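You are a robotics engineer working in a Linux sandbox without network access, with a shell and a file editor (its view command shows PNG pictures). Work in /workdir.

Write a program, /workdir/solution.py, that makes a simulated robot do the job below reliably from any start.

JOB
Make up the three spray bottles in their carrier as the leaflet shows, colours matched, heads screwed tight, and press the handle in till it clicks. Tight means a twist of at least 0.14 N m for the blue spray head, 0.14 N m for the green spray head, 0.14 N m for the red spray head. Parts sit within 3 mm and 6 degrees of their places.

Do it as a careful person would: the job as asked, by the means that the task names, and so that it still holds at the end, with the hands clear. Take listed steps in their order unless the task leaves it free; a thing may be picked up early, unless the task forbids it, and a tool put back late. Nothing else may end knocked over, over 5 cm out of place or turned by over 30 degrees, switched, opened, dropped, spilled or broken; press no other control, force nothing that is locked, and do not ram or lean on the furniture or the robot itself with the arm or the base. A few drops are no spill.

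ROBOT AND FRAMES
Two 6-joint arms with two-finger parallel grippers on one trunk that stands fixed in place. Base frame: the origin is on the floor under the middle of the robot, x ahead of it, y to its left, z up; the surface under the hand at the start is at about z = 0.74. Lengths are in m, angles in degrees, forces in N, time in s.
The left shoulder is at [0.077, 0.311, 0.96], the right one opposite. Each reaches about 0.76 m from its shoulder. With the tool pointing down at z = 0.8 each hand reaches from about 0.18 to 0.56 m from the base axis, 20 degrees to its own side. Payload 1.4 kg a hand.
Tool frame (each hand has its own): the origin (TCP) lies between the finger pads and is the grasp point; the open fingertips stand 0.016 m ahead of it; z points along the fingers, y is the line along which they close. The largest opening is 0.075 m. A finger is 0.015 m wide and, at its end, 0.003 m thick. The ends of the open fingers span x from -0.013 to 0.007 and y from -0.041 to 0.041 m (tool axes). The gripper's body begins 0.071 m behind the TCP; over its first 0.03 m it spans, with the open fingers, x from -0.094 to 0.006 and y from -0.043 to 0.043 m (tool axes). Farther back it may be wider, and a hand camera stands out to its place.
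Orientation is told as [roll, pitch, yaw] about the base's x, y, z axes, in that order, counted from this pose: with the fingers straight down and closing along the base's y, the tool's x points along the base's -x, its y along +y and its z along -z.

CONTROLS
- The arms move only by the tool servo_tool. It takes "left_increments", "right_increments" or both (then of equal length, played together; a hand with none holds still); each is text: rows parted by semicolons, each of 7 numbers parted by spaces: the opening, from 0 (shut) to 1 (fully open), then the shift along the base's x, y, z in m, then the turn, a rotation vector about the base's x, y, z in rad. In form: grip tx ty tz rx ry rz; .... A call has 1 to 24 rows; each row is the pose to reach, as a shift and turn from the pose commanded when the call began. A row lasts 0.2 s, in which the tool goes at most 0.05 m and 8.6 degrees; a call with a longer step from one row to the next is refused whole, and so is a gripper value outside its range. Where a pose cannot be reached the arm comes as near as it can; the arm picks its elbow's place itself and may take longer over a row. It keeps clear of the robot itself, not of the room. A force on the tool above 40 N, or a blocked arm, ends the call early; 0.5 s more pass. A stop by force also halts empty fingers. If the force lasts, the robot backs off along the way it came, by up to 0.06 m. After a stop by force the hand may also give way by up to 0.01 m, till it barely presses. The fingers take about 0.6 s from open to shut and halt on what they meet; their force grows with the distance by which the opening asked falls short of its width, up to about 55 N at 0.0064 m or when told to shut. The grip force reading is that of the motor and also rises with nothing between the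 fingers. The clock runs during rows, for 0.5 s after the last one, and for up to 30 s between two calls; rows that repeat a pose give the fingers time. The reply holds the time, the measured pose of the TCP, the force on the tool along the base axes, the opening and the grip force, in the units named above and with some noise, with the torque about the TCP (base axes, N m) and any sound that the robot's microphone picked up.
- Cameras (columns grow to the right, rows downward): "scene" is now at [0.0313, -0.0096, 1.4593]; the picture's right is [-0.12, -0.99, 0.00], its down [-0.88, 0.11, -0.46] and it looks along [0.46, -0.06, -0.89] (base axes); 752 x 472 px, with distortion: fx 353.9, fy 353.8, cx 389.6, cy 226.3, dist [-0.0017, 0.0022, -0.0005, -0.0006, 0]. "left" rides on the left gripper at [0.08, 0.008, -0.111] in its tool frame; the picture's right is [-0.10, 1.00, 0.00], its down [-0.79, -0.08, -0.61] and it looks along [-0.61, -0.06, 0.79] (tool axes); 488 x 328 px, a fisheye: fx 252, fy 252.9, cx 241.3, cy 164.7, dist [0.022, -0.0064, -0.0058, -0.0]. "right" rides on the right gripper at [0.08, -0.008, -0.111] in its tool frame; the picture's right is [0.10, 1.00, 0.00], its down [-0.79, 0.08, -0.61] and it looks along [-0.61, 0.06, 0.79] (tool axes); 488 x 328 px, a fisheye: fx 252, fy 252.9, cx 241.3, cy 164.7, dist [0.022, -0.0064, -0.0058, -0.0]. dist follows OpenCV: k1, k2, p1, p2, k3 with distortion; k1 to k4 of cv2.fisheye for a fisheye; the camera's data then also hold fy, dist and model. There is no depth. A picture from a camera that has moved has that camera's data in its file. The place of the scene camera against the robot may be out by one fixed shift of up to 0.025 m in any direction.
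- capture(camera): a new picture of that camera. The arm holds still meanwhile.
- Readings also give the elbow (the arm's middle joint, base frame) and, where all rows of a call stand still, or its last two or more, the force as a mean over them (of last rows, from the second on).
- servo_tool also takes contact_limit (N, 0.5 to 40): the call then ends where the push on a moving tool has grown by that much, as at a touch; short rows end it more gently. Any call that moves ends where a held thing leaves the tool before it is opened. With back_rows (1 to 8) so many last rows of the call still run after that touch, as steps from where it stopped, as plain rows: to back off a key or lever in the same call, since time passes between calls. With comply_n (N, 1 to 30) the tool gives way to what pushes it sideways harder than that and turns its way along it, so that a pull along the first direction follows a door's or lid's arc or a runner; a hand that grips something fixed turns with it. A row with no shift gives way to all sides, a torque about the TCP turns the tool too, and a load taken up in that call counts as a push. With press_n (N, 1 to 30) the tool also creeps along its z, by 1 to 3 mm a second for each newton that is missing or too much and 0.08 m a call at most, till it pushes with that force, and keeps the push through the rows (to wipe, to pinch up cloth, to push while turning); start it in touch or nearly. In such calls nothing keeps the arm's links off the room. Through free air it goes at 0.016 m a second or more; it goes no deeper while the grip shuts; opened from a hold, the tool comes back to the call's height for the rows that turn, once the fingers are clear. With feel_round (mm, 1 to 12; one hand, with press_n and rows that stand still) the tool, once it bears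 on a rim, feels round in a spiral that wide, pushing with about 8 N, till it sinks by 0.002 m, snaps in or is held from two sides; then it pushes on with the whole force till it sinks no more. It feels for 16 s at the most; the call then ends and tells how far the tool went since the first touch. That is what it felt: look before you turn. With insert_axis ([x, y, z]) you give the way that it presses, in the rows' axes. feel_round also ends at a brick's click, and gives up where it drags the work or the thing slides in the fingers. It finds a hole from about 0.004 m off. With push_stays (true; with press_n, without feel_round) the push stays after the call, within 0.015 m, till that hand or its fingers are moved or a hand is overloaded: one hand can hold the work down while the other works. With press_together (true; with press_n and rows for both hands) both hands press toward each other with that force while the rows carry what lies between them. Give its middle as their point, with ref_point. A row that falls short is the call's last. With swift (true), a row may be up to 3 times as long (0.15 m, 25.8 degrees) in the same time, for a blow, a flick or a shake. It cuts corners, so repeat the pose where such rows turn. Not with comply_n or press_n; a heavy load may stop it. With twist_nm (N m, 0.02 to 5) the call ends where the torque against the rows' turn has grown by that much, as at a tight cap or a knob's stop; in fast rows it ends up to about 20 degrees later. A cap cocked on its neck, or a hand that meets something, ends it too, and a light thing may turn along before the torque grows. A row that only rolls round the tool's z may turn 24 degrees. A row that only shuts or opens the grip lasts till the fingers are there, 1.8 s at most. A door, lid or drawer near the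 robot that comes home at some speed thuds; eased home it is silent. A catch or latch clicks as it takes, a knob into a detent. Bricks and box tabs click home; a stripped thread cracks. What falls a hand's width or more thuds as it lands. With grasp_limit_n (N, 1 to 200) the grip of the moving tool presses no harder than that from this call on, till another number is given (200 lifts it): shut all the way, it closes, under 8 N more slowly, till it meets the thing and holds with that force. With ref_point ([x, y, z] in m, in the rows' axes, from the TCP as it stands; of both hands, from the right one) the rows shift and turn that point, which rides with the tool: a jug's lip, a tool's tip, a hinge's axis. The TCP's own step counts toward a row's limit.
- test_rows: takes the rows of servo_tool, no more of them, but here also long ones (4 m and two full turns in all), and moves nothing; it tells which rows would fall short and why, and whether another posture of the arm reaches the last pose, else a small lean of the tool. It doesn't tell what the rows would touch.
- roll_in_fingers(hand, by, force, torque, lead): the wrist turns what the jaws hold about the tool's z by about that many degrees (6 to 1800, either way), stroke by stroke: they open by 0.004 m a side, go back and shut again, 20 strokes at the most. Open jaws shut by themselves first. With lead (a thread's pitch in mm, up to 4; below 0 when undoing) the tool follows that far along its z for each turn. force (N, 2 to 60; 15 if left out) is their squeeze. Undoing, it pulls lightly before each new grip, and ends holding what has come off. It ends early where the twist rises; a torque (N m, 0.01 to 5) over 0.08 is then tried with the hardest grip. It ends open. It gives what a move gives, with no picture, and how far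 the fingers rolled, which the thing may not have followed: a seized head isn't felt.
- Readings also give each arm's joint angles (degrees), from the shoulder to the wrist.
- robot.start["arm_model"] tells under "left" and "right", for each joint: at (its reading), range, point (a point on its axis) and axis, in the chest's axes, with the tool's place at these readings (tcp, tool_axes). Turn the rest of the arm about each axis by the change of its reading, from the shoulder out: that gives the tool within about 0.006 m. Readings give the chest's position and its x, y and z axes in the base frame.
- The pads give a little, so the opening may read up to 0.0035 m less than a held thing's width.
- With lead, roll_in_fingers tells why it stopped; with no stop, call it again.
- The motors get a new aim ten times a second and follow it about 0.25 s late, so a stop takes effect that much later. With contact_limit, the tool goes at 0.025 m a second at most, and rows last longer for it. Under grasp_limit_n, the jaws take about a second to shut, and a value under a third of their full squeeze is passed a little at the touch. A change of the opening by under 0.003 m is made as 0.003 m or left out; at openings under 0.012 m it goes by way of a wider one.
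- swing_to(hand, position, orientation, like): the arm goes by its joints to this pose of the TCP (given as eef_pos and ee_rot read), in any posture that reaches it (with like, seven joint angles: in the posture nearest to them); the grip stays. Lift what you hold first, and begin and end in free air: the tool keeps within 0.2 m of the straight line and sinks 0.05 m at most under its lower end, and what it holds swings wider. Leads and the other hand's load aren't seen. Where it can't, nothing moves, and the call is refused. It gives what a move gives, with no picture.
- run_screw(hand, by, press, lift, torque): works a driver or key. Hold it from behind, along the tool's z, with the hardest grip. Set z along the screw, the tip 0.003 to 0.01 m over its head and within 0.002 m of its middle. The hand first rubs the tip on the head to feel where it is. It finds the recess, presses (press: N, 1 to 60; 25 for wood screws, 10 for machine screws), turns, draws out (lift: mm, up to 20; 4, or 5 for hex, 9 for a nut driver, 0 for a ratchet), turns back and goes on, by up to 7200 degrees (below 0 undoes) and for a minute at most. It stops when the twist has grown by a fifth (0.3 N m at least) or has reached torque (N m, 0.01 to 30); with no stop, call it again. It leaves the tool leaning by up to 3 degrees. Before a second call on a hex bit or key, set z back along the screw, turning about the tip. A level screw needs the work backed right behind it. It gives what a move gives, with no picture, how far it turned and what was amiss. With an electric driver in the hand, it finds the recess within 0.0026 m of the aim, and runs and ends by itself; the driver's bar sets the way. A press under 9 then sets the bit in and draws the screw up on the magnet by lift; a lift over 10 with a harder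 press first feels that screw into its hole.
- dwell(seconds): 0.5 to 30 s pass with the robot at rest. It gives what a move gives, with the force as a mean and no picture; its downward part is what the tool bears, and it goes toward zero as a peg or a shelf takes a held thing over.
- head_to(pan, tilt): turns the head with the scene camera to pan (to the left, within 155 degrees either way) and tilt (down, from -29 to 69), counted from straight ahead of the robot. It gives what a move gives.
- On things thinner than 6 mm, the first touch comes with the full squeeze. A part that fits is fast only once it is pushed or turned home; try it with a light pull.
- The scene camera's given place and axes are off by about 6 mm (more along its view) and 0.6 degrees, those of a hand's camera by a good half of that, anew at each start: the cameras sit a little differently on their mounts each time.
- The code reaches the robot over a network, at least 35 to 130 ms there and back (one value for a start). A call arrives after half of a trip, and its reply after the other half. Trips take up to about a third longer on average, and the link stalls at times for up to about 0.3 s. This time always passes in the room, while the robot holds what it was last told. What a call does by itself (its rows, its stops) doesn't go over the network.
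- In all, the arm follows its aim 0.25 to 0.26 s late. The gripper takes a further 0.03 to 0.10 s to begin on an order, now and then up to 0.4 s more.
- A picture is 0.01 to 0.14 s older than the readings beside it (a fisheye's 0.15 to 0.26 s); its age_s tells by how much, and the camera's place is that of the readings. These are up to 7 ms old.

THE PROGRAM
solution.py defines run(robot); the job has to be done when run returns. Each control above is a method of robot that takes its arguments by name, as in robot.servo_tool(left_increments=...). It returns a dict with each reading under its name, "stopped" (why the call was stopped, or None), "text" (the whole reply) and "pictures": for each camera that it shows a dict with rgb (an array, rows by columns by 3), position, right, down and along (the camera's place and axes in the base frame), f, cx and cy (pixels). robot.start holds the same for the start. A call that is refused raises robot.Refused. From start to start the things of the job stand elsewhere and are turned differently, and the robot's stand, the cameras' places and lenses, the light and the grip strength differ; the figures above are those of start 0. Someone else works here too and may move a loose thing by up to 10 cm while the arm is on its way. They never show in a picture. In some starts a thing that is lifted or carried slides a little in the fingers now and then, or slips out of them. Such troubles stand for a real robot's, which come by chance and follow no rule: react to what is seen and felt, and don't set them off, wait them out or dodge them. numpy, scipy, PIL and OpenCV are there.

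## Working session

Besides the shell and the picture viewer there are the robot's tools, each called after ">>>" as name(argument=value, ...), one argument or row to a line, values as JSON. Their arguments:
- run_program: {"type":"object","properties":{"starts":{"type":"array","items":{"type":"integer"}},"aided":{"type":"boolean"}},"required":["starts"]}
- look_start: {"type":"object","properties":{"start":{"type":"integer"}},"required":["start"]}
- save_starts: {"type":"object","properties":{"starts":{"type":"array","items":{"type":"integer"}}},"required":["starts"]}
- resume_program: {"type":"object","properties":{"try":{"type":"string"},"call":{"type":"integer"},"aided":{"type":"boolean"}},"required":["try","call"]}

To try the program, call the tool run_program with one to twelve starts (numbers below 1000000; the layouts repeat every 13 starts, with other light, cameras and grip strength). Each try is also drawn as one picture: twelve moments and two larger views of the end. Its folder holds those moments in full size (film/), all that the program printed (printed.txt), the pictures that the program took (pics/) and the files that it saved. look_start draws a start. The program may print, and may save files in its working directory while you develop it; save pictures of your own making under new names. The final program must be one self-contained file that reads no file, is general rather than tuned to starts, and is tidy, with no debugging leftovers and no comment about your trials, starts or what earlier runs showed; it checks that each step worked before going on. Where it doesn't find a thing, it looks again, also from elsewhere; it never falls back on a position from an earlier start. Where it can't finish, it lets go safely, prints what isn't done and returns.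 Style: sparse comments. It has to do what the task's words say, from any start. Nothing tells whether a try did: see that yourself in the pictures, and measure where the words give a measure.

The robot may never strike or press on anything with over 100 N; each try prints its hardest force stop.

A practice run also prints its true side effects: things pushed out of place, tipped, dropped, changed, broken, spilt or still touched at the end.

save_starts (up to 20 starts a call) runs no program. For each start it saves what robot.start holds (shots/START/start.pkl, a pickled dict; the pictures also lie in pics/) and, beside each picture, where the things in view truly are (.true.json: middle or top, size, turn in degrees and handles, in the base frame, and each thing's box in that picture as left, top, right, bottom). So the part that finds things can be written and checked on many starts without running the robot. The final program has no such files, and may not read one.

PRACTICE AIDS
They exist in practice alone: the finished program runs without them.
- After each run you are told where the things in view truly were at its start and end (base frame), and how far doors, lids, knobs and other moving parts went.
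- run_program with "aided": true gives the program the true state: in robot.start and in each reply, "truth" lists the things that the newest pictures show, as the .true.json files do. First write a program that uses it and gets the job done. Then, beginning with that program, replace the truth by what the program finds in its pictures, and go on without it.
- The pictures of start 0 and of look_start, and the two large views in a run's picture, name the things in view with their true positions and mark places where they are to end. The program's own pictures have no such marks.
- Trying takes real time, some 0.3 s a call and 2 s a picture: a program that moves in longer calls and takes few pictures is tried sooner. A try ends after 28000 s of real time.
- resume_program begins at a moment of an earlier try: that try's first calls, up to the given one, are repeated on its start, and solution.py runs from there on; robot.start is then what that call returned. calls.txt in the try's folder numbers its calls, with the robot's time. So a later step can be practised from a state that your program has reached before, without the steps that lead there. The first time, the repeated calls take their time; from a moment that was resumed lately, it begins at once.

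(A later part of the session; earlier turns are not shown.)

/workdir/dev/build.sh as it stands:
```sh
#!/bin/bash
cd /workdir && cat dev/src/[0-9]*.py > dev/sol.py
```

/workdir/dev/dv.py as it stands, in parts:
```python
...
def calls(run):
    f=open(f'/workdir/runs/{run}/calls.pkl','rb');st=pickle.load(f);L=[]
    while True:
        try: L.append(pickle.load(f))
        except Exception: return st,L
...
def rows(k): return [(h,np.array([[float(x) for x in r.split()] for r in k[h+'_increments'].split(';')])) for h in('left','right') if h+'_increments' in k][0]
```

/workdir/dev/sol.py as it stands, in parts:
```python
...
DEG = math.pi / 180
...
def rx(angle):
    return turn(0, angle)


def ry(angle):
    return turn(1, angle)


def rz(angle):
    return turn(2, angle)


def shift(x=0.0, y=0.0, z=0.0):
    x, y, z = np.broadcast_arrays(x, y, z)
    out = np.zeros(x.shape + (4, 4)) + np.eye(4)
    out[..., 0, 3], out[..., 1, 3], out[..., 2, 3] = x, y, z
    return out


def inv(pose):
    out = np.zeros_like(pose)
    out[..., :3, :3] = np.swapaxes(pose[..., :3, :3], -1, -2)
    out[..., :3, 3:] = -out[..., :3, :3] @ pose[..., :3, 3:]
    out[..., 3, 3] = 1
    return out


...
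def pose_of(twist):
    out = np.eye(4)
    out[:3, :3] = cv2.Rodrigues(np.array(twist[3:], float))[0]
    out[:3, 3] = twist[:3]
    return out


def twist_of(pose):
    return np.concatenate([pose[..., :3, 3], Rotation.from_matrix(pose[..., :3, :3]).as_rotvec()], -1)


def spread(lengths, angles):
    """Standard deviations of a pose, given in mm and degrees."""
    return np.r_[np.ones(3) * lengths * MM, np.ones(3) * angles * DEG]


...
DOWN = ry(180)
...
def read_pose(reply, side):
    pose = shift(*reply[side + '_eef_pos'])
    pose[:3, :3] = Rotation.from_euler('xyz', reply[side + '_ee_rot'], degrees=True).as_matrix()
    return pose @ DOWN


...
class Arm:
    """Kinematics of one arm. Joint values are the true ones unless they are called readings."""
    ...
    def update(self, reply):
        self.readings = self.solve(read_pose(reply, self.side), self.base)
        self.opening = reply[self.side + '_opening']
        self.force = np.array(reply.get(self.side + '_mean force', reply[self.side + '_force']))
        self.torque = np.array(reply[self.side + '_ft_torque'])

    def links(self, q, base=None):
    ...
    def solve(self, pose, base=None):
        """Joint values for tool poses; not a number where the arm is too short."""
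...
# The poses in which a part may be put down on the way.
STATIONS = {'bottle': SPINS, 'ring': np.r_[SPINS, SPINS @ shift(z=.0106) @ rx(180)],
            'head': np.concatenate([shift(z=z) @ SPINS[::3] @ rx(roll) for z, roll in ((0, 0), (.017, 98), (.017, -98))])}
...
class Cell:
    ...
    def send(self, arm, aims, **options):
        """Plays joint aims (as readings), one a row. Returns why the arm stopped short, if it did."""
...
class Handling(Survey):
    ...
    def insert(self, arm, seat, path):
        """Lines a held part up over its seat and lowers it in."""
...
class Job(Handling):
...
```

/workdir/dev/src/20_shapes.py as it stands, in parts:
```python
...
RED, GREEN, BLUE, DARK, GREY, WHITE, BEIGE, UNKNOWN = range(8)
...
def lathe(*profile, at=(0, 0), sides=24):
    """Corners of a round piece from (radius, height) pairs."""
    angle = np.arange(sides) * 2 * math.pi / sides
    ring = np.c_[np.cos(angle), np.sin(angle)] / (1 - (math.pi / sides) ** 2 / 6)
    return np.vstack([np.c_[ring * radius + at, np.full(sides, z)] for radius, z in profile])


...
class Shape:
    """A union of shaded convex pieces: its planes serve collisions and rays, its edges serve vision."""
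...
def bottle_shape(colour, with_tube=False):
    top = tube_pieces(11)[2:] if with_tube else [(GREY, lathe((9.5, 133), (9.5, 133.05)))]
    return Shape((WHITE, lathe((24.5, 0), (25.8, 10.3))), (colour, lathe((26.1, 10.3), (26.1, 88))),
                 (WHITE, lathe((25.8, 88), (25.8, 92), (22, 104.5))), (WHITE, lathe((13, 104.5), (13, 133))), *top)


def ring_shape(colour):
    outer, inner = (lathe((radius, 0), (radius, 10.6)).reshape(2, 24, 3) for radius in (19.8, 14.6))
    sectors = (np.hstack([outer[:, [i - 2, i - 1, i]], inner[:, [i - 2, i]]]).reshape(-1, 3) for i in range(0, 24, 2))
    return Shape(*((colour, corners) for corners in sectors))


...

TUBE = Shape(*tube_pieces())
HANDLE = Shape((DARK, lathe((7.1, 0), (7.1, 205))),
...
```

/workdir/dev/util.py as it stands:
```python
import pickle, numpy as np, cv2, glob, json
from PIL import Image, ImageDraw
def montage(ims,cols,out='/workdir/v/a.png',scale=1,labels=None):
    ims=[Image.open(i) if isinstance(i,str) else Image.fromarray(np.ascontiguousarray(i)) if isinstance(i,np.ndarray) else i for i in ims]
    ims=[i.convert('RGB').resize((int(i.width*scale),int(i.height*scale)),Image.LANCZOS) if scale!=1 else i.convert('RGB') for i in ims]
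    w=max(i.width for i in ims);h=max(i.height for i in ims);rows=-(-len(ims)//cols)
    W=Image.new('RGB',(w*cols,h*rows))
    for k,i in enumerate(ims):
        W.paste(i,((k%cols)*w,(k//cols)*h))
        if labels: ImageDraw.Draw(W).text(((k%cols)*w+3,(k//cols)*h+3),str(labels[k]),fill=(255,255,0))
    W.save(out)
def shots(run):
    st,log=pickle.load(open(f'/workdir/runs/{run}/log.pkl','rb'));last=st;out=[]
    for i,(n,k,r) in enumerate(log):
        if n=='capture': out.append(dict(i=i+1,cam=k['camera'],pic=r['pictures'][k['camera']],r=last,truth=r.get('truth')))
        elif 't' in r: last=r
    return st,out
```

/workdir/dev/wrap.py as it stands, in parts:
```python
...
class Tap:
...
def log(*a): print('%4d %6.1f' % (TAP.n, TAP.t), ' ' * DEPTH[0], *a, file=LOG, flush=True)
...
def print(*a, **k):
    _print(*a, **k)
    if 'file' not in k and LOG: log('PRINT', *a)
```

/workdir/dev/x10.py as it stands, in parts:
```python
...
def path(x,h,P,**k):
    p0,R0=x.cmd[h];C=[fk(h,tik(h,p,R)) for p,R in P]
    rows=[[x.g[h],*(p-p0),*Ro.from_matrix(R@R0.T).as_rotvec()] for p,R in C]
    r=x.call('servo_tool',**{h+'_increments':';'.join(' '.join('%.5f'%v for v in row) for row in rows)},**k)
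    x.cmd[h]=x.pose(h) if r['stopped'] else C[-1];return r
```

```bash
cd /workdir; export OMP_NUM_THREADS=1; python - <<'E'
def sub(f,a,b):
    s=open(f).read();assert s.count(a)==1,(f,a,s.count(a));open(f,'w').write(s.replace(a,b))
f='dev/src/20_shapes.py'
sub(f,'''[(GREY, lathe((9.5, 133), (9.5, 133.05)))]''','''[(GREY, lathe((10, 132.7), (10, 132.75)))]''')
sub(f,'''    return Shape((WHITE, lathe((24.5, 0), (25.8, 10.3))), (colour, lathe((26.1, 10.3), (26.1, 88))),
                 (WHITE, lathe((25.8, 88), (25.8, 92), (22, 104.5))), (WHITE, lathe((13, 104.5), (13, 133))), *top)''',
'''    return Shape((WHITE, lathe((25.4, 0), (25.9, 13.4))), (colour, lathe((26, 13.4), (26, 89.2))),
                 (WHITE, lathe((25.9, 89.2), (25.9, 93.5), (21.6, 104.8))), (WHITE, lathe((13, 104.8), (13, 132.7))), *top)''')
sub(f,"(radius, 10.6)).reshape(2, 24, 3) for radius in (19.8, 14.6))","(radius, 11)).reshape(2, 24, 3) for radius in (19.9, 14.7))")
import glob
for f in glob.glob('dev/src/*.py'):
    s=open(f).read();open(f,'w').write(s.replace('shift(z=.0106) @ rx(180)','OTHER_FACE'))
sub('dev/src/20_shapes.py',"TUBE = Shape(","OTHER_FACE = shift(z=.011) @ rx(180)\nTUBE = Shape(")
E
dev/build.sh; cat > dev/fr2.py <<'E'
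from dv import *
def joints(run):
    st,L=calls(run);A={s:Arm(s,st) for s in('left','right')};out={s:[] for s in A}
    for i,(n,k,r) in enumerate(L):
        if n!='servo_tool': continue
        s,R=rows(k);a=A[s];c=a.command
        P=np.array([shift(*(c[:3,3]+x[1:4]))@pose_of(np.r_[0,0,0,x[4:]])@shift(*-c[:3,3])@c for x in R]);q0=a.readings;prev=a.solve(c,a.base)
        for b in A.values(): b.update(r)
        a.command=read_pose(r,s) if r['stopped'] else P[-1]
        out[s].append(dict(n=i+1,aims=np.vstack([prev,a.solve(P,a.base)]),q0=q0,q1=a.readings,stop=r['stopped'],cl='contact_limit' in k,t=r['t']))
    return out
if __name__=='__main__':
    np.set_printoptions(precision=2)
    for d in joints(sys.argv[1])['left'][24:62]:
        print(d['n'],len(d['aims']),'CL' if d['cl'] else '  ','daim',' '.join('%6.2f'%x for x in d['aims'][-1]-d['aims'][0]),'| dq',' '.join('%6.2f'%x for x in d['q1']-d['q0']),'| lag',' '.join('%5.2f'%x for x in d['aims'][-1]-d['q1']))
E
python dev/fr2.py 023_start5
```

```text
78 19    daim  14.61   3.88 -31.88  33.32  44.81  79.30 | dq  14.50   3.79 -31.60  32.65  44.16  78.84 | lag -0.05  0.33 -0.50  0.69  0.18  0.06
80 9 CL daim  -0.02  10.43  -9.12  -1.41   0.03  -0.92 | dq   0.07  10.05  -8.31  -1.35   0.15  -0.58 | lag -0.14  0.71 -1.31  0.64  0.05 -0.29
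81 4    daim  -0.12   0.34  -0.60   0.91  -0.03  -0.03 | dq  -0.05   0.59  -1.35   1.06   0.01  -0.13 | lag -0.20  0.46 -0.55  0.49  0.01 -0.19
82 5    daim   0.00   0.00   0.00   0.00   0.00   0.00 | dq  -0.09   0.14  -0.18   0.24   0.07   0.08 | lag -0.11  0.32 -0.38  0.26 -0.06 -0.27
83 11    daim  -0.09  -2.04  -8.22  10.23   0.07   0.08 | dq  -0.17  -1.75  -8.06  10.31  -0.03  -0.07 | lag -0.03  0.03 -0.54  0.18  0.04 -0.13
85 21    daim  35.18   3.93  -8.91   4.47   3.71   5.70 | dq  35.11   3.52  -9.24   4.64   3.47   5.20 | lag  0.04  0.44 -0.21  0.01  0.27  0.37
86 4    daim   0.03   0.45  -0.38  -0.60   0.02   0.02 | dq   0.02   0.74  -0.87   0.14   0.04   0.17 | lag  0.05  0.15  0.28 -0.73  0.26  0.22
92 7    daim   0.44   0.69   2.62  -2.96   2.14   3.08 | dq   0.43   0.38   3.51  -3.79   2.02   2.93 | lag  0.06  0.40 -0.51  0.06  0.38  0.37
93 4    daim  -0.01   0.16  -1.00   1.18  -0.01  -0.01 | dq  -0.02  -0.01  -0.26   0.27  -0.01  -0.01 | lag  0.06  0.57 -1.25  0.98  0.38  0.37
94 4    daim   0.00   0.17  -0.48   0.37   0.00   0.00 | dq   0.05  -0.03  -0.14   0.17   0.03   0.04 | lag  0.01  0.77 -1.60  1.19  0.35  0.33
95 4    daim  -0.13   0.20  -0.00   0.21  -0.03  -0.62 | dq  -0.03   0.12  -0.32   0.41   0.13  -0.16 | lag -0.10  0.84 -1.29  0.99  0.18 -0.14
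96 4    daim   0.16   0.53  -0.93   0.50   0.05   0.64 | dq   0.18   1.20  -2.38   1.81   0.22   0.44 | lag -0.12  0.17  0.16 -0.33  0.01  0.07
97 8 CL daim  -0.26  -1.17   4.62  -4.82  -0.85  -0.74 | dq  -0.23  -0.72   4.60  -4.54  -0.41  -0.56 | lag -0.15 -0.29  0.18 -0.61 -0.43 -0.12
98 7 CL daim   0.14   0.85   4.59  -5.34   0.77   0.99 | dq  -0.00   0.13   5.06  -5.66   0.26   0.58 | lag -0.01  0.43 -0.30 -0.28  0.08  0.29
99 3    daim   0.00   0.00   0.00   0.00   0.00   0.00 | dq   0.07   0.23  -0.37   0.14   0.00   0.13 | lag -0.07  0.20  0.07 -0.42  0.07  0.16
100 8    daim   0.37  -6.30   5.66   0.99   0.20   0.36 | dq   0.28  -5.82   5.53   0.22   0.25   0.28 | lag  0.02 -0.28  0.20  0.35  0.03  0.24
103 22    daim -94.89 -65.19  41.73  39.88  -5.66 -27.38 | dq -94.86 -65.55  41.93  39.97  -5.44 -26.71 | lag -0.01  0.09 -0.00  0.26 -0.19 -0.43
106 18    daim  57.90  38.57   4.53 -46.72 -37.47  15.73 | dq  58.00  38.91   4.53 -46.68 -37.43  15.57 | lag -0.13 -0.25  0.02  0.24 -0.30 -0.20
108 22    daim  15.65   1.56 -13.83  25.40  42.27 110.78 | dq  15.47   1.10 -13.47  25.28  41.81 110.27 | lag  0.05  0.21 -0.34  0.36  0.17  0.31
110 19    daim -11.18 -10.74  30.73 -50.12 -39.71 -120.05 | dq -11.16 -10.63  30.46 -49.50 -39.28 -119.57 | lag  0.02  0.10 -0.08 -0.27 -0.26 -0.18
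111 9    daim  -1.63  -1.53   4.44  -7.25  -5.75 -17.52 | dq  -1.59  -1.09   4.19  -7.28  -5.98 -17.36 | lag -0.01 -0.34  0.18 -0.24 -0.03 -0.34
113 4    daim   0.42  -0.34   0.11  -0.23   1.58   1.45 | dq   0.71  -0.60   0.34  -0.49   1.79   1.08 | lag -0.31 -0.08 -0.06  0.02 -0.24  0.03
114 9 CL daim   5.03  10.19  -4.70  -7.94   3.33   4.20 | dq   4.63  10.05  -4.55  -7.64   2.68   3.96 | lag  0.09  0.06 -0.20 -0.28  0.41  0.26
115 4    daim   0.24   0.04  -0.19   0.04   0.19   0.19 | dq   0.22   0.03  -0.20   0.00   0.06   0.11 | lag  0.11  0.07 -0.19 -0.24  0.54  0.35
116 5    daim   0.00   0.00   0.00   0.00   0.00   0.00 | dq   0.01   0.02  -0.15  -0.18   0.29   0.34 | lag  0.10  0.06 -0.03 -0.07  0.25  0.01
117 11    daim   0.01  -7.35  -5.00  12.36   0.28   0.34 | dq   0.01  -7.26  -4.43  11.55   0.24   0.24 | lag  0.10 -0.03 -0.60  0.74  0.30  0.10
119 15    daim  32.20  21.57 -30.13   1.03  17.08  13.56 | dq  32.39  21.53 -30.70   1.97  17.45  13.66 | lag -0.09  0.01 -0.03 -0.20 -0.07  0.00
125 6    daim   0.52   1.69  -0.00  -1.08   1.02   0.25 | dq   0.32   1.52  -0.01  -1.01   0.64   0.12 | lag  0.10  0.18 -0.16 -0.12  0.21  0.07
126 4    daim   0.12   0.09   0.32  -0.23   0.10   0.07 | dq   0.03   0.05   0.45  -0.17  -0.03  -0.02 | lag  0.19  0.23 -0.29 -0.17  0.35  0.16
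127 4    daim   0.07   0.28  -1.17   1.22   0.06   0.04 | dq   0.06   0.28  -1.26   0.88  -0.05   0.01 | lag  0.20  0.22 -0.20  0.17  0.45  0.19
128 4    daim  -0.03  -0.29   0.64  -0.92  -0.03  -0.02 | dq   0.22  -0.06   0.39  -0.35   0.61   0.07 | lag -0.06 -0.02  0.05 -0.40 -0.19  0.10
129 4    daim  -0.03  -0.06   0.10  -0.03  -0.03  -0.02 | dq  -0.10   0.02  -0.05   0.04  -0.00  -0.00 | lag  0.01 -0.09  0.21 -0.47 -0.21  0.08
130 7 CL daim  -0.01   1.13   1.42  -2.41  -0.84   0.02 | dq  -0.10   0.85   1.54  -2.51  -0.48  -0.13 | lag  0.09  0.19  0.08 -0.36 -0.57  0.23
131 7 CL daim   0.10   2.91   2.09  -5.00   0.86   0.15 | dq   0.16   2.90   1.73  -4.57   0.26   0.02 | lag  0.04  0.20  0.45 -0.79  0.03  0.36
132 3    daim   0.00   0.00   0.00   0.00   0.00   0.00 | dq  -0.02   0.02   0.02  -0.03  -0.01  -0.01 | lag  0.05  0.18  0.43 -0.76  0.05  0.37
133 8    daim  -1.27  -6.41   6.43   0.51  -1.61  -1.25 | dq  -1.34  -5.96   7.09  -0.68  -1.64  -0.63 | lag  0.12 -0.26 -0.23  0.43  0.08 -0.25
136 22    daim -98.10 -51.32   4.00  81.37  19.25  -7.93 | dq -98.34 -52.02   4.20  81.61  18.89  -8.27 | lag  0.36  0.44 -0.43  0.20  0.43  0.09
139 17    daim  52.38  39.73   7.03 -20.26 -45.65  17.09 | dq  52.50  39.98   6.57 -19.51 -44.92  16.67 | lag  0.26  0.16  0.10 -0.58 -0.29  0.53
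```

```bash
cd /workdir; export OMP_NUM_THREADS=1; cat > /tmp/t.py <<'E'
import sys;sys.path.insert(0,'/workdir/dev')
from fr2 import *
st,L=calls('023_start5');a=Arm('left',st);np.set_printoptions(precision=2)
for d in joints('023_start5')['left']:
    if 85<=d['n']<=98 or 124<d['n']<132:
        C=a.links(d['aims'][-1],a.base)[5];P=a.links(d['q1'],a.base)[5];r=L[d['n']-1][2]
        print(d['n'],'lag mm',(C-P)[:3,3]*1e3,'deg',twist_of(C@inv(P))[3:]/DEG,'q',d['q1'].round(1),'rep',np.delete(r['left_joint angles'],2)-d['q1'],r['chest position'],r['chest axes'][2])
E
python /tmp/t.py
```

```text
85 lag mm [ 0.43 -0.26 -2.96] deg [0.14 0.16 0.42] q [44.5 49.  52.1 40.6 93.3  3.9] rep [ 0.02  0.04 -0.05  0.08 -0.09 -0.01] [0.0001, -0.0002, 0.9601] [0.0, 0.0, 1.0]
86 lag mm [ 1.24 -1.12 -1.76] deg [-0.18 -0.27  0.28] q [44.5 49.7 51.3 40.8 93.3  4.1] rep [ 0.    0.01  0.02  0.05 -0.03  0.02] [0.0001, -0.0002, 0.9601] [0.0, 0.0, 1.0]
92 lag mm [ 1.12 -0.83 -0.8 ] deg [-0.01 -0.11  0.47] q [44.9 50.1 54.7 37.  95.3  7. ] rep [-0.03 -0.03  0.01 -0.1  -0.05 -0.01] [0.0001, -0.0002, 0.9601] [0.0, 0.0, 1.0]
93 lag mm [ 0.55 -0.28  0.42] deg [0.24 0.14 0.47] q [44.9 50.1 54.4 37.3 95.3  7. ] rep [-0.01 -0.12  0.17 -0.06 -0.04  0.01] [0.0001, -0.0002, 0.9601] [0.0, 0.0, 1.0]
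94 lag mm [ 1.13 -0.18  0.31] deg [0.28 0.18 0.47] q [45.  50.1 54.3 37.4 95.4  7. ] rep [ 0.03  0.01  0.   -0.03 -0.07 -0.04] [0.0001, -0.0002, 0.9601] [0.0, 0.0, 1.0]
95 lag mm [ 1.42  0.9  -2.03] deg [0.55 0.23 0.1 ] q [44.9 50.2 54.  37.8 95.5  6.9] rep [ 0.06  0.08 -0.18  0.16 -0.    0.02] [0.0001, -0.0002, 0.9601] [0.0, 0.0, 1.0]
96 lag mm [ 1.21  0.52 -2.04] deg [-0.03  0.02  0.18] q [45.1 51.4 51.6 39.7 95.7  7.3] rep [-0.02 -0.01 -0.    0.04 -0.02 -0.02] [0.0001, -0.0002, 0.9601] [0.0, 0.0, 1.0]
97 lag mm [ 1.63 -1.05  2.92] deg [-0.69 -0.32 -0.21] q [44.9 50.7 56.2 35.1 95.3  6.8] rep [ 0.    0.   -0.1   0.09 -0.02  0.03] [0.0001, -0.0002, 0.9601] [0.0, 0.0, 1.0]
98 lag mm [ 1.27 -1.18 -1.82] deg [-0.21 -0.04  0.28] q [44.9 50.8 61.3 29.4 95.6  7.3] rep [ 0.01 -0.03  0.14 -0.05 -0.07 -0.04] [0.0001, -0.0002, 0.9601] [0.0, 0.0, 1.0]
125 lag mm [ 0.28 -1.05 -0.36] deg [-0.02 -0.1   0.11] q [ 49.4  33.3  94.5  -4.4  72.8 -10.5] rep [-0.01 -0.06  0.03 -0.04 -0.11  0.02] [0.0001, -0.0002, 0.9601] [0.0, 0.0, 1.0]
126 lag mm [ 0.33 -1.95  0.26] deg [-0.1  -0.17  0.18] q [ 49.4  33.3  94.9  -4.5  72.8 -10.5] rep [-0.05 -0.01 -0.01  0.03 -0.08  0.04] [0.0001, -0.0002, 0.9601] [0.0, 0.0, 1.0]
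127 lag mm [-0.41 -0.78 -1.39] deg [0.25 0.08 0.28] q [ 49.5  33.6  93.7  -3.7  72.7 -10.5] rep [-0.01  0.01 -0.06  0.06 -0.03  0.03] [0.0001, -0.0002, 0.9601] [0.0, 0.0, 1.0]
128 lag mm [ 0.54 -0.64  1.08] deg [-0.37 -0.08 -0.04] q [ 49.7  33.5  94.1  -4.   73.3 -10.5] rep [-0.03  0.06 -0.15  0.1  -0.04 -0.04] [0.0001, -0.0002, 0.9601] [0.0, 0.0, 1.0]
129 lag mm [-0.38 -0.73  0.94] deg [-0.37 -0.07 -0.14] q [ 49.6  33.6  94.   -4.   73.3 -10.5] rep [-0.03  0.05 -0.1   0.07 -0.04 -0.04] [0.0001, -0.0002, 0.9601] [0.0, 0.0, 1.0]
130 lag mm [-2.05 -1.73 -1.02] deg [-0.34  0.36 -0.45] q [ 49.5  34.4  95.5  -6.5  72.9 -10.6] rep [-0.03 -0.   -0.04 -0.02  0.04 -0.01] [0.0001, -0.0002, 0.9601] [0.0, 0.0, 1.0]
131 lag mm [-0.69 -0.03 -2.58] deg [-0.21  0.18  0.18] q [ 49.7  37.3  97.3 -11.1  73.1 -10.6] rep [ 0.01 -0.    0.03 -0.05 -0.02  0.07] [0.0001, -0.0002, 0.9601] [0.0, 0.0, 1.0]
```

```bash
cd /workdir; export OMP_NUM_THREADS=1; cat > dev/e2.py <<'E'
def run(robot):
    global TAP, LOG
    TAP = Tap(robot); LOG = open('log.txt', 'w'); job = Job(TAP); arm = job.arms[1]; np.set_printoptions(precision=2)
    rng = np.random.default_rng(1)
    for r, tilt in ((.55, 35), (.42, 10)):
        T = shift(*(arm.base + [r * .95, r * .3, .07])) @ rz(25) @ ry(-tilt) @ DOWN; q = arm.solve(T, arm.base)
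        job.send(arm, [q, q, q, q]); log('q', q)
        if tilt == 35:
          for axis in (0, 2):
            P0 = read_pose(TAP.state, arm.side); out = []
            for k in [*range(1, 11), *range(9, -6, -1)]:
                d = np.zeros(3); d[axis] = k * .0003
                job.send(arm, [arm.solve(shift(*d) @ T, arm.base)] * 2); out.append((read_pose(TAP.state, arm.side) - P0)[axis, 3] * 1e3)
            log('axis', axis, np.array(out))
        up = arm.solve(shift(z=.008) @ T, arm.base) - q
        for big in (1.0, .5):
            delta = np.where(up < 0, -1, 1) * np.maximum(abs(up), np.array([.3, .3, .3, 1, 1, 1]) * big); log('delta', delta)
            for k in range(7):
                d = rng.normal(size=6) * spread(.7, .15); G = T @ pose_of(d); g = arm.solve(G, arm.base)
                job.send(arm, [g + delta * s for s in (1, 1, .6, .3, .1, 0, 0, 0)]); P = read_pose(TAP.state, arm.side)
                log('lag', g - arm.readings, 'tcp', (G - P)[:3, 3] * 1e3, 'foot', (G @ inv(T) @ shift(z=-.2) @ T - P @ inv(T) @ shift(z=-.2) @ T)[:3, 3] * 1e3)
E
cat dev/sol.py dev/wrap.py dev/e2.py > solution.py
```

```text
(no output)
```

>>> run_program(
  starts=[2],
  aided=true,
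)

```text
start 2: the program crashed; ended at 0 s after 0 calls; force stops 0; side effects: none; picture: runs/024_start2/film.png
truly, at the start (base frame, m): bottle carrier middle [0.394, 0.008, 0.769], turned -88.0 degrees; blue spray bottle middle [0.336, 0.415, 0.815], turned 97.0 degrees; blue neck ring middle [0.333, 0.314, 0.754], turned -27.0 degrees; dip tube middle [0.527, 0.339, 0.823], turned -90.0 degrees; green spray bottle middle [0.613, 0.348, 0.815], turned 100.0 degrees; green neck ring middle [0.346, 0.241, 0.754], turned 35.0 degrees; dip tube middle [0.528, 0.279, 0.822], turned -90.0 degrees; red spray bottle middle [0.439, 0.161, 0.815], turned -44.0 degrees; red neck ring middle [0.466, 0.429, 0.752], turned -109.0 degrees; dip tube middle [0.528, 0.219, 0.822], turned -90.0 degrees; blue spray head middle [0.416, -0.274, 0.768], turned 86.0 degrees; green spray head middle [0.37, -0.152, 0.791], turned 0.0 degrees; red spray head middle [0.353, -0.373, 0.761], turned -45.0 degrees; carrying handle middle [0.526, -0.191, 0.864], turned -90.0 degrees; drying rack middle [0.381, -0.227, 0.759], turned -90.0 degrees; brown carton right bottom flap middle [0.334, 0.72, 0.744], turned to -0.0 degrees (shut 90.0, open 0.0)
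truly, at the end (base frame, m): bottle carrier middle [0.394, 0.008, 0.769], turned -88.0 degrees; blue spray bottle middle [0.336, 0.415, 0.815], turned 97.0 degrees; blue neck ring middle [0.333, 0.314, 0.754], turned -27.0 degrees; dip tube middle [0.527, 0.339, 0.823], turned -90.0 degrees; green spray bottle middle [0.613, 0.348, 0.815], turned 100.0 degrees; green neck ring middle [0.346, 0.241, 0.754], turned 35.0 degrees; dip tube middle [0.528, 0.279, 0.822], turned -90.0 degrees; red spray bottle middle [0.439, 0.161, 0.815], turned -44.0 degrees; red neck ring middle [0.466, 0.429, 0.752], turned -109.0 degrees; dip tube middle [0.528, 0.219, 0.822], turned -90.0 degrees; blue spray head middle [0.416, -0.274, 0.768], turned 86.0 degrees; green spray head middle [0.37, -0.152, 0.791], turned 0.0 degrees; red spray head middle [0.353, -0.373, 0.761], turned -45.0 degrees; carrying handle middle [0.526, -0.191, 0.864], turned -90.0 degrees; drying rack middle [0.381, -0.227, 0.759], turned -90.0 degrees; brown carton right bottom flap middle [0.334, 0.72, 0.744], turned to -0.0 degrees (shut 90.0, open 0.0)
truly, parts that move: brown carton right bottom flap turns from 90 (shut) to 0 (open) degrees: -0 at the start, -0 to -0 on the way, -0 at the end
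Traceback (most recent call last):
  File "solution.py", line 2012, in run
    job.send(arm, [q, q, q, q]); log('q', q)
    ~~~~~~~~^^^^^^^^^^^^^^^^^^^
  File "solution.py", line 1183, in send
    aims = np.vstack([np.linspace(a, b, 2 + int(size * 1.03))[1:] for a, b, size in zip(aims, aims[1:], sizes)])
                                            ~~~^^^^^^^^^^^^^
ValueError: cannot convert float NaN to integer
```

```bash
cd /workdir; cat runs/024_start2/log.txt | cut -c1-220
```

```text
(no output)
```

```bash
cd /workdir; sed -i 's/r \* .3, .07\]/r * .3, -.04]/; s/((.55, 35), (.42, 10))/((.54, 35), (.42, 10))/' dev/e2.py; cat dev/sol.py dev/wrap.py dev/e2.py > solution.py
```

```text
(no output)
```

>>> run_program(
  starts=[8],
  aided=true,
)

```text
start 8: the program ran to its end; ended at 115 s after 80 calls; force stops 0; side effects: none; picture: runs/025_start8/film.png
truly, at the start (base frame, m): bottle carrier middle [0.462, -0.16, 0.769], turned -90.0 degrees; blue spray bottle middle [0.474, 0.085, 0.815], turned -75.0 degrees; blue neck ring middle [0.384, 0.185, 0.754], turned -60.0 degrees; dip tube middle [0.572, 0.15, 0.822], turned -90.0 degrees; green spray bottle middle [0.492, 0.169, 0.815], turned -124.0 degrees; green neck ring middle [0.328, -0.075, 0.754], turned -178.0 degrees; dip tube middle [0.572, 0.09, 0.822], turned -90.0 degrees; red spray bottle middle [0.457, 0.01, 0.815], turned 0.0 degrees; red neck ring middle [0.325, 0.088, 0.754], turned -178.0 degrees; dip tube middle [0.572, 0.03, 0.822], turned -90.0 degrees; blue spray head middle [0.356, -0.566, 0.758], turned -34.0 degrees; green spray head middle [0.377, -0.346, 0.767], turned 106.0 degrees; red spray head middle [0.522, -0.492, 0.763], turned 13.0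 degrees; carrying handle middle [0.567, -0.38, 0.864], turned -90.0 degrees; brown carton right bottom flap middle [0.384, 0.52, 0.744], turned to -0.0 degrees (shut 90.0, open 0.0); brown carton back bottom flap middle [0.38, 0.555, 0.751], turned to 0.0 degrees (shut 90.0, open 0.0)
truly, at the end (base frame, m): bottle carrier middle [0.462, -0.16, 0.769], turned -90.0 degrees; blue spray bottle middle [0.474, 0.085, 0.815], turned -75.0 degrees; blue neck ring middle [0.384, 0.185, 0.754], turned -60.0 degrees; dip tube middle [0.572, 0.15, 0.822], turned -90.0 degrees; green spray bottle middle [0.492, 0.169, 0.815], turned -124.0 degrees; green neck ring middle [0.328, -0.075, 0.754], turned -178.0 degrees; dip tube middle [0.572, 0.09, 0.822], turned -90.0 degrees; red spray bottle middle [0.457, 0.01, 0.815], turned 0.0 degrees; red neck ring middle [0.325, 0.088, 0.754], turned -178.0 degrees; dip tube middle [0.572, 0.03, 0.822], turned -90.0 degrees; blue spray head middle [0.356, -0.566, 0.758], turned -34.0 degrees; green spray head middle [0.377, -0.346, 0.767], turned 106.0 degrees; red spray head middle [0.522, -0.492, 0.763], turned 13.0 degrees; carrying handle middle [0.567, -0.38, 0.864], turned -90.0 degrees; beige work board middle [0.572, -0.16, 0.744], turned -90.0 degrees; handle stand middle [0.567, -0.38, 0.764], turned -90.0 degrees
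truly, parts that move: brown carton right bottom flap turns from 90 (shut) to 0 (open) degrees: -0 at the start, -0 to -0 on the way, -0 at the end; brown carton back bottom flap turns from 90 (shut) to 0 (open) degrees: 0 at the start, 0 to 0 on the way, 0 at the end
```

```bash
cd /workdir; cat runs/025_start8/log.txt | cut -c1-220
```

```text
   1    2.6  q [16.6  38.93 70.09 36.28 85.2  -6.9 ]
  26   27.1  axis 0 [ 0.   0.2  0.3  0.6  0.7  0.7  2.9  3.   3.   3.   3.1  3.1  3.1  1.8  1.7  1.7  1.7  0.3  0.3 -0.1 -0.1 -0.1 -0.2 -0.5 -1.3]
  51   51.5  axis 2 [3.  2.7 2.8 2.7 2.8 2.9 2.9 2.9 4.6 4.7 5.1 5.2 5.2 4.3 4.2 3.3 3.3 2.3 2.2 2.2 2.1 2.1 1.  0.9 0.9]
  51   51.5  delta [ 0.3  -0.3  -1.56  1.72  1.    1.  ]
  52   53.7  lag [ 0.05  0.08  0.51 -0.73 -0.17 -0.29] tcp [ 0.4   0.89 -2.53] foot [ 0.98  0.98 -2.53]
  53   55.8  lag [ 0.13  0.17 -0.31 -0.17  0.04 -0.28] tcp [1.54 1.36 0.61] foot [2.82 1.04 0.6 ]
  54   58.0  lag [ 0.04  0.08  0.11 -0.45 -0.25 -0.32] tcp [ 0.96  1.19 -0.53] foot [ 1.92  1.57 -0.53]
  55   60.4  lag [-0.03  0.05  0.26 -0.46 -0.46 -0.27] tcp [ 0.39  1.03 -1.19] foot [ 0.75  1.96 -1.19]
  56   62.5  lag [-0.03  0.15  0.13 -0.39 -0.48 -0.39] tcp [ 0.6   1.03 -1.41] foot [ 0.92  1.75 -1.41]
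  57   64.7  lag [ 0.07  0.18 -0.46 -0.03  0.02 -0.23] tcp [1.79 0.92 1.27] foot [3.04 0.74 1.26]
  58   66.9  lag [-0.05 -0.21  0.91 -1.06 -0.27 -0.28] tcp [ 0.32  0.21 -1.79] foot [ 1.52  0.8  -1.79]
  58   66.9  delta [ 0.15 -0.16 -1.56  1.72  0.5   0.5 ]
  59   69.1  lag [ 0.11  0.01  0.11 -0.44  0.17 -0.21] tcp [ 1.08  0.7  -0.01] foot [ 2.46  0.18 -0.02]
  60   71.2  lag [ 0.02  0.02  0.   -0.31 -0.05 -0.04] tcp [1.04 0.58 0.38] foot [2.   0.93 0.37]
  61   73.4  lag [ 0.13 -0.04  0.18 -0.45  0.16 -0.16] tcp [0.79 0.86 0.02] foot [2.1  0.43 0.02]
  62   75.6  lag [ 0.18 -0.1   0.48 -0.58  0.2  -0.07] tcp [-0.07  1.09 -1.06] foot [ 0.81  0.61 -1.06]
  63   77.8  lag [ 0.04  0.06 -0.15 -0.31 -0.16 -0.23] tcp [1.55 1.15 0.95] foot [2.96 1.57 0.94]
  64   80.0  lag [ 0.07  0.17 -0.01 -0.41  0.   -0.06] tcp [ 1.29  1.02 -0.72] foot [ 2.2   1.16 -0.72]
  65   82.1  lag [ 0.07  0.08  0.37 -0.79 -0.09 -0.26] tcp [ 1.17  1.08 -1.6 ] foot [ 2.45  1.18 -1.6 ]
  66   84.1  q [17.77 34.14 72.85 63.09 88.75 -7.12]
  66   84.1  delta [ 0.3  -0.3  -1.69  1.77  1.    1.  ]
  67   86.3  lag [ 0.09  0.08 -0.08 -0.05  0.16 -0.14] tcp [ 0.48  0.24 -0.17] foot [ 0.85 -0.3  -0.17]
  68   88.5  lag [-0.    0.29 -0.59  0.29 -0.24 -0.34] tcp [1.07 0.8  0.56] foot [0.94 1.42 0.56]
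  69   90.6  lag [ 0.08  0.04 -0.08 -0.16  0.09 -0.08] tcp [0.92 0.59 0.1 ] foot [1.73 0.48 0.1 ]
  70   92.8  lag [ 0.01 -0.02 -0.15  0.07 -0.26 -0.22] tcp [0.21 0.72 0.78] foot [0.34 1.55 0.77]
  71   95.0  lag [-0.08 -0.19  0.54 -0.54 -0.29 -0.34] tcp [ 0.06 -0.02 -1.04] foot [ 0.5   0.94 -1.04]
  72   97.2  lag [-0.04  0.13 -0.14 -0.12 -0.22 -0.33] tcp [ 1.    0.46 -0.31] foot [ 1.28  1.15 -0.31]
  73   99.3  lag [-0.05 -0.04 -0.12 -0.04 -0.13 -0.1 ] tcp [0.73 0.16 0.81] foot [1.3  0.74 0.81]
  73   99.3  delta [ 0.15 -0.15 -1.69  1.77  0.5   0.5 ]
  74  101.5  lag [ 0.13  0.15 -0.06 -0.16  0.17 -0.18] tcp [ 0.71  0.59 -0.77] foot [ 1.18  0.01 -0.77]
  75  103.7  lag [ 0.03  0.02 -0.19 -0.07 -0.07 -0.21] tcp [1.05 0.59 0.67] foot [1.83 0.95 0.67]
  76  105.9  lag [-0.    0.05  0.04 -0.09 -0.1  -0.11] tcp [ 0.11  0.23 -0.55] foot [ 0.02  0.49 -0.55]
  77  108.1  lag [-0.11  0.04 -0.07 -0.1  -0.29 -0.38] tcp [ 0.78 -0.03 -0.  ] foot [ 0.98  0.85 -0.01]
  78  110.2  lag [-0.06 -0.02  0.01 -0.11 -0.25 -0.3 ] tcp [0.44 0.23 0.13] foot [0.68 1.01 0.13]
  79  112.4  lag [-0.14  0.08 -0.18  0.07 -0.26 -0.37] tcp [ 0.65 -0.37  0.22] foot [0.58 0.33 0.21]
  80  114.6  lag [ 0.    0.19 -0.24  0.06 -0.15 -0.26] tcp [ 0.6   0.47 -0.31] foot [ 0.47  0.8  -0.31]
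```

```bash
cd /workdir; ls; ls dev dev/src; wc -l dev/src/*; cat dev/mk.sh; cat dev/wrap.py
```

```text
dev
pics
runs
shots
solution.py
start0
v
dev:
build.sh
cal_004_start1.pkl
cal_004_start15.pkl
cal_004_start2.pkl
cal_004_start3.pkl
dv.py
e1.py
e2.py
err.py
err_004_start1.pkl
err_004_start2.pkl
err_004_start3.pkl
fr2.py
fric.py
fv.py
gn.py
kfit.py
kfit2.py
kid.py
kin0.py
lay.py
lm.py
mk.sh
ortho.py
rs.py
sfm.py
sfm_004_start1.pkl
sfm_004_start15.pkl
sfm_004_start2.pkl
sfm_004_start3.pkl
shapefit.py
sol.py
src
t1.py
t2.py
t3.py
t4.py
t5.py
util.py
why.py
why2.py
wrap.py
x1.py
x10.py
x11.py
x12.py
x13.py
x14.py
x15.py
x16.py
x17.py
x2.py
x3.py
x4.py
x5.py
x6.py
x7.py
x8.py
x9.py
x_base.py

dev/src:
10_geometry.py
20_shapes.py
30_arms.py
40_vision.py
50_planning.py
55_grasps.py
60_cell.py
70_survey.py
80_handling.py
90_job.py
  107 dev/src/10_geometry.py
  152 dev/src/20_shapes.py
  168 dev/src/30_arms.py
  335 dev/src/40_vision.py
  142 dev/src/50_planning.py
  220 dev/src/55_grasps.py
  196 dev/src/60_cell.py
  195 dev/src/70_survey.py
  192 dev/src/80_handling.py
  192 dev/src/90_job.py
 1899 total
#!/bin/bash
cd /workdir && dev/build.sh && (cat dev/sol.py dev/wrap.py; echo "STOP = ${1:-99}") > solution.py && python -c "import solution" && rm -rf __pycache__


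# ======== development wrapper ========
import os, pickle, time, json, traceback, glob, functools
np.set_printoptions(precision=1, suppress=True, linewidth=220)
cv2.setNumThreads(1)
class Tap:
    def __init__(s, robot):
        s.rb = robot; s.start = robot.start; s.Refused = robot.Refused; s.n = 0; s.truth = {}; s.f = open('calls.pkl', 'wb'); s.last = None; s.t = 0; s.state = robot.start
        pickle.dump(robot.start, s.f)
    def __getattr__(s, name):
        def call(**k):
            s.n += 1
            r = getattr(s.rb, name)(**k)
            for t in r.get('truth') or []: s.truth[t['name'] + (str(t['centre']) if 'tube' in t['name'] else '')] = t
            s.last = r
            if 't' in r: s.t = r['t']; s.state = r
            small = {a: b for a, b in r.items() if a not in ('text', 'pictures')}
            small['pictures'] = {c: {a: (cv2.imencode('.png', b)[1] if a == 'rgb' else b) for a, b in p.items()} for c, p in r.get('pictures', {}).items()}
            pickle.dump((name, k, small), s.f); s.f.flush()
            odd = {a: b for a, b in r.items() if b and not a.startswith(('left_', 'right_', 'chest', 'head pan')) and a not in ('t', 'truth', 'pictures', 'text') and 'allow' not in a}
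            if odd: log('!!', name, str(odd)[:300])
            return r
        return call
TAP = None; JOB = None; LOG = None; DEPTH = [0]; FITS = None
def log(*a): print('%4d %6.1f' % (TAP.n, TAP.t), ' ' * DEPTH[0], *a, file=LOG, flush=True)
def show(x):
    if isinstance(x, Arm): return x.side[0].upper()
    if isinstance(x, Thing): return x.name
    if isinstance(x, (list, tuple)): return '(' + ','.join(filter(None, map(show, x))) + ')' if len(x) < 6 else ''
    if isinstance(x, (float, np.floating)): return '%.3g' % x
    if isinstance(x, (str, int, np.integer, bool, np.bool_)): return str(x)
    return ''
def mmdeg(t): return np.r_[t[:3] * 1e3, t[3:] / DEG]
def trace(cls, name, after=None):
    f = getattr(cls, name)
    def g(self, *a, **k):
        if after is None: log(name, *filter(None, map(show, a)))
        DEPTH[0] += 1
        try: r = f(self, *a, **k)
        finally: DEPTH[0] -= 1
        if after: log(name, after(self, a, k, r))
        return r
    setattr(cls, name, g)
def gdesc(thing, i):
    G = GRASPS[thing.kind]; p = G.poses[i]; return 'w%.0f t%.0f' % (G.width[i] * 1e3, math.degrees(math.acos(-p[2, 2])) * (1 if p[2, 0] <= 0 else -1))
def instrument():
    for n in 'refresh locate search pick hand_over put_down insert let_go inspect screw click_handle track_carrier fit_in'.split(): trace(Job, n)
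    trace(Job, 'close_in', lambda s, a, k, r: '%s %s open %.1f' % (show(a[:2]), gdesc(a[1], a[2]), a[0].opening * 1e3))
    trace(Job, 'slide', lambda s, a, k, r: '%s miss %s F %s %s' % (show(a[0]), mmdeg(np.r_[a[0].pose[:3, 3] - a[1][:3, 3], twist_of(a[0].pose @ inv(a[1]))[3:]]), a[0].force, 'CL' if 'contact_limit' in k else '') + (' part %s' % ((a[0].held.pose[:3, 3] - (a[1] @ a[0].hold)[:3, 3]) * 1e3) if a[0].held else ''))
    trace(Job, 'check_seated', lambda s, a, k, r: '%s %s' % (r, None if a[0].pose is None else mmdeg(twist_of(inv(turned_like(seat_pose(a[0], a[1]), a[0].pose)) @ a[0].pose))))
    trace(Job, 'stroke', lambda s, a, k, r: '%s twist %.2f' % (show(a), r))
    trace(Job, 'inspect', lambda s, a, k, r: mmdeg(r))
    trace(Job, 'look', lambda s, a, k, r: show(a[0]) + (' NONE' if r is None else ' %s' % ((r.pose[:3, 3] - a[1].mean(0)) * 100).round()))
    trace(Plan, 'pick', lambda s, a, k, r: show(r) + (' ' + gdesc(s.thing, r[2]) if r[0] < np.inf else ''))
    snap = Job.snap
    def snapped(self, arm=None):
        v = snap(self, arm); v.call = TAP.n; v.balls = np.vstack([e.balls(e.q, e.opening) for e in self.arms]); return v
    Job.snap = snapped
    plain = globals()['fit']
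    def fitted(guesses, views, things, *a, **k):
        r = plain(guesses, views, things, *a, **k)
        import sys; who = sys._getframe(1).f_code.co_name
        if who in ('<listcomp>', '<genexpr>'): who = sys._getframe(2).f_code.co_name
        if not who.startswith('detect'):
            pickle.dump(dict(n=TAP.n, who=who, guesses=[(g.thing.name, g.start, g.pose, g.sigma, g.anchor, g.score) for g in guesses], args=(a, k), views=[(v.call, v.pose, v.noise, v.balls.astype(np.float32)) for v in views], things={t.name: t.pose for t in things}, tubed=[t.name for t in things if t.kind == 'bottle' and len(t.shape.shades) > 5]), FITS); FITS.flush()
            log('fit', who, ' | '.join('%s %.2f/%d %s' % (g.thing.name, g.score, g.support, mmdeg(np.r_[(apply(g.pose, g.thing.shape.centre) - apply(g.start, g.thing.shape.centre))[0], twist_of(g.pose @ inv(g.start))[3:]])) for g in guesses))
        return r
    globals()['fit'] = fitted
def save(job, k):
    name = lambda t: t and t.name
    return dict(step=k, n=TAP.n, t=TAP.t, key=TAP.state['left_eef_pos'] + TAP.state['right_eef_pos'], bench=job.bench, scene=job.scene_error, heard=job.heard,
                arms=[{**{a: getattr(arm, a) for a in 'errors given_mount command opening jaws hold grasp lag way readings force torque'.split()}, 'held': name(arm.held)} for arm in job.arms],
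                things={t.name: (t.pose, name(t.seat), [r.name for r in t.riders]) for t in job.things})
def restore(ck, first):
    class R: start = first
    job = Job(R); by = {t.name: t for t in job.things}
    job.bench, job.scene_error, job.heard = ck['bench'], ck['scene'], ck['heard']
    for arm, d in zip(job.arms, ck['arms']): arm.__dict__.update(d); arm.held = by.get(d['held'])
    for n, (pose, seat, riders) in ck['things'].items():
        t = by[n]; t.pose, t.seat, t.riders = pose, by.get(seat), [by[r] for r in riders]
        if t.kind == 'tube' and seat: t.seat.shape = bottle_shape(t.seat.colour, True)
    return job
def run(robot):
    global TAP, JOB, LOG, FITS
    TAP = Tap(robot); LOG = open('log.txt', 'w'); FITS = open('fits.pkl', 'wb'); instrument(); t0 = time.time(); first = 0
    res = json.load(open('/workdir/dev/resume.json')) if robot.start.get('t', 1) != 0 else None
    cks = open('ck.pkl', 'wb')
    try:
        if res:
            ck = pickle.load(open(res['ck'], 'rb')); job = restore(ck, pickle.load(open('/workdir/shots/0/start.pkl', 'rb'))); job.robot = TAP; TAP.n = ck['n']; first = ck['step']; TAP.t = ck['t']
            TAP.state = dict(left_eef_pos=ck['key'][:3], right_eef_pos=ck['key'][3:])
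        else:
            job = Job(TAP); job.prepare()
        for k, (name, step) in enumerate(job.steps()):
            if k < first: continue
            pickle.dump(save(job, k), cks); cks.flush(); log('=====', k, name)
            if k >= STOP: break
            try: step()
            except Trouble as e: print('FAILED', k, name, e); break
    except Exception: print(traceback.format_exc()[-900:])
    print(TAP.n, 'calls, t %.0f, real %.0f, cpu %.0f' % (TAP.t, time.time() - t0, time.process_time()))
_print = print
def print(*a, **k):
    _print(*a, **k)
    if 'file' not in k and LOG: log('PRINT', *a)
```

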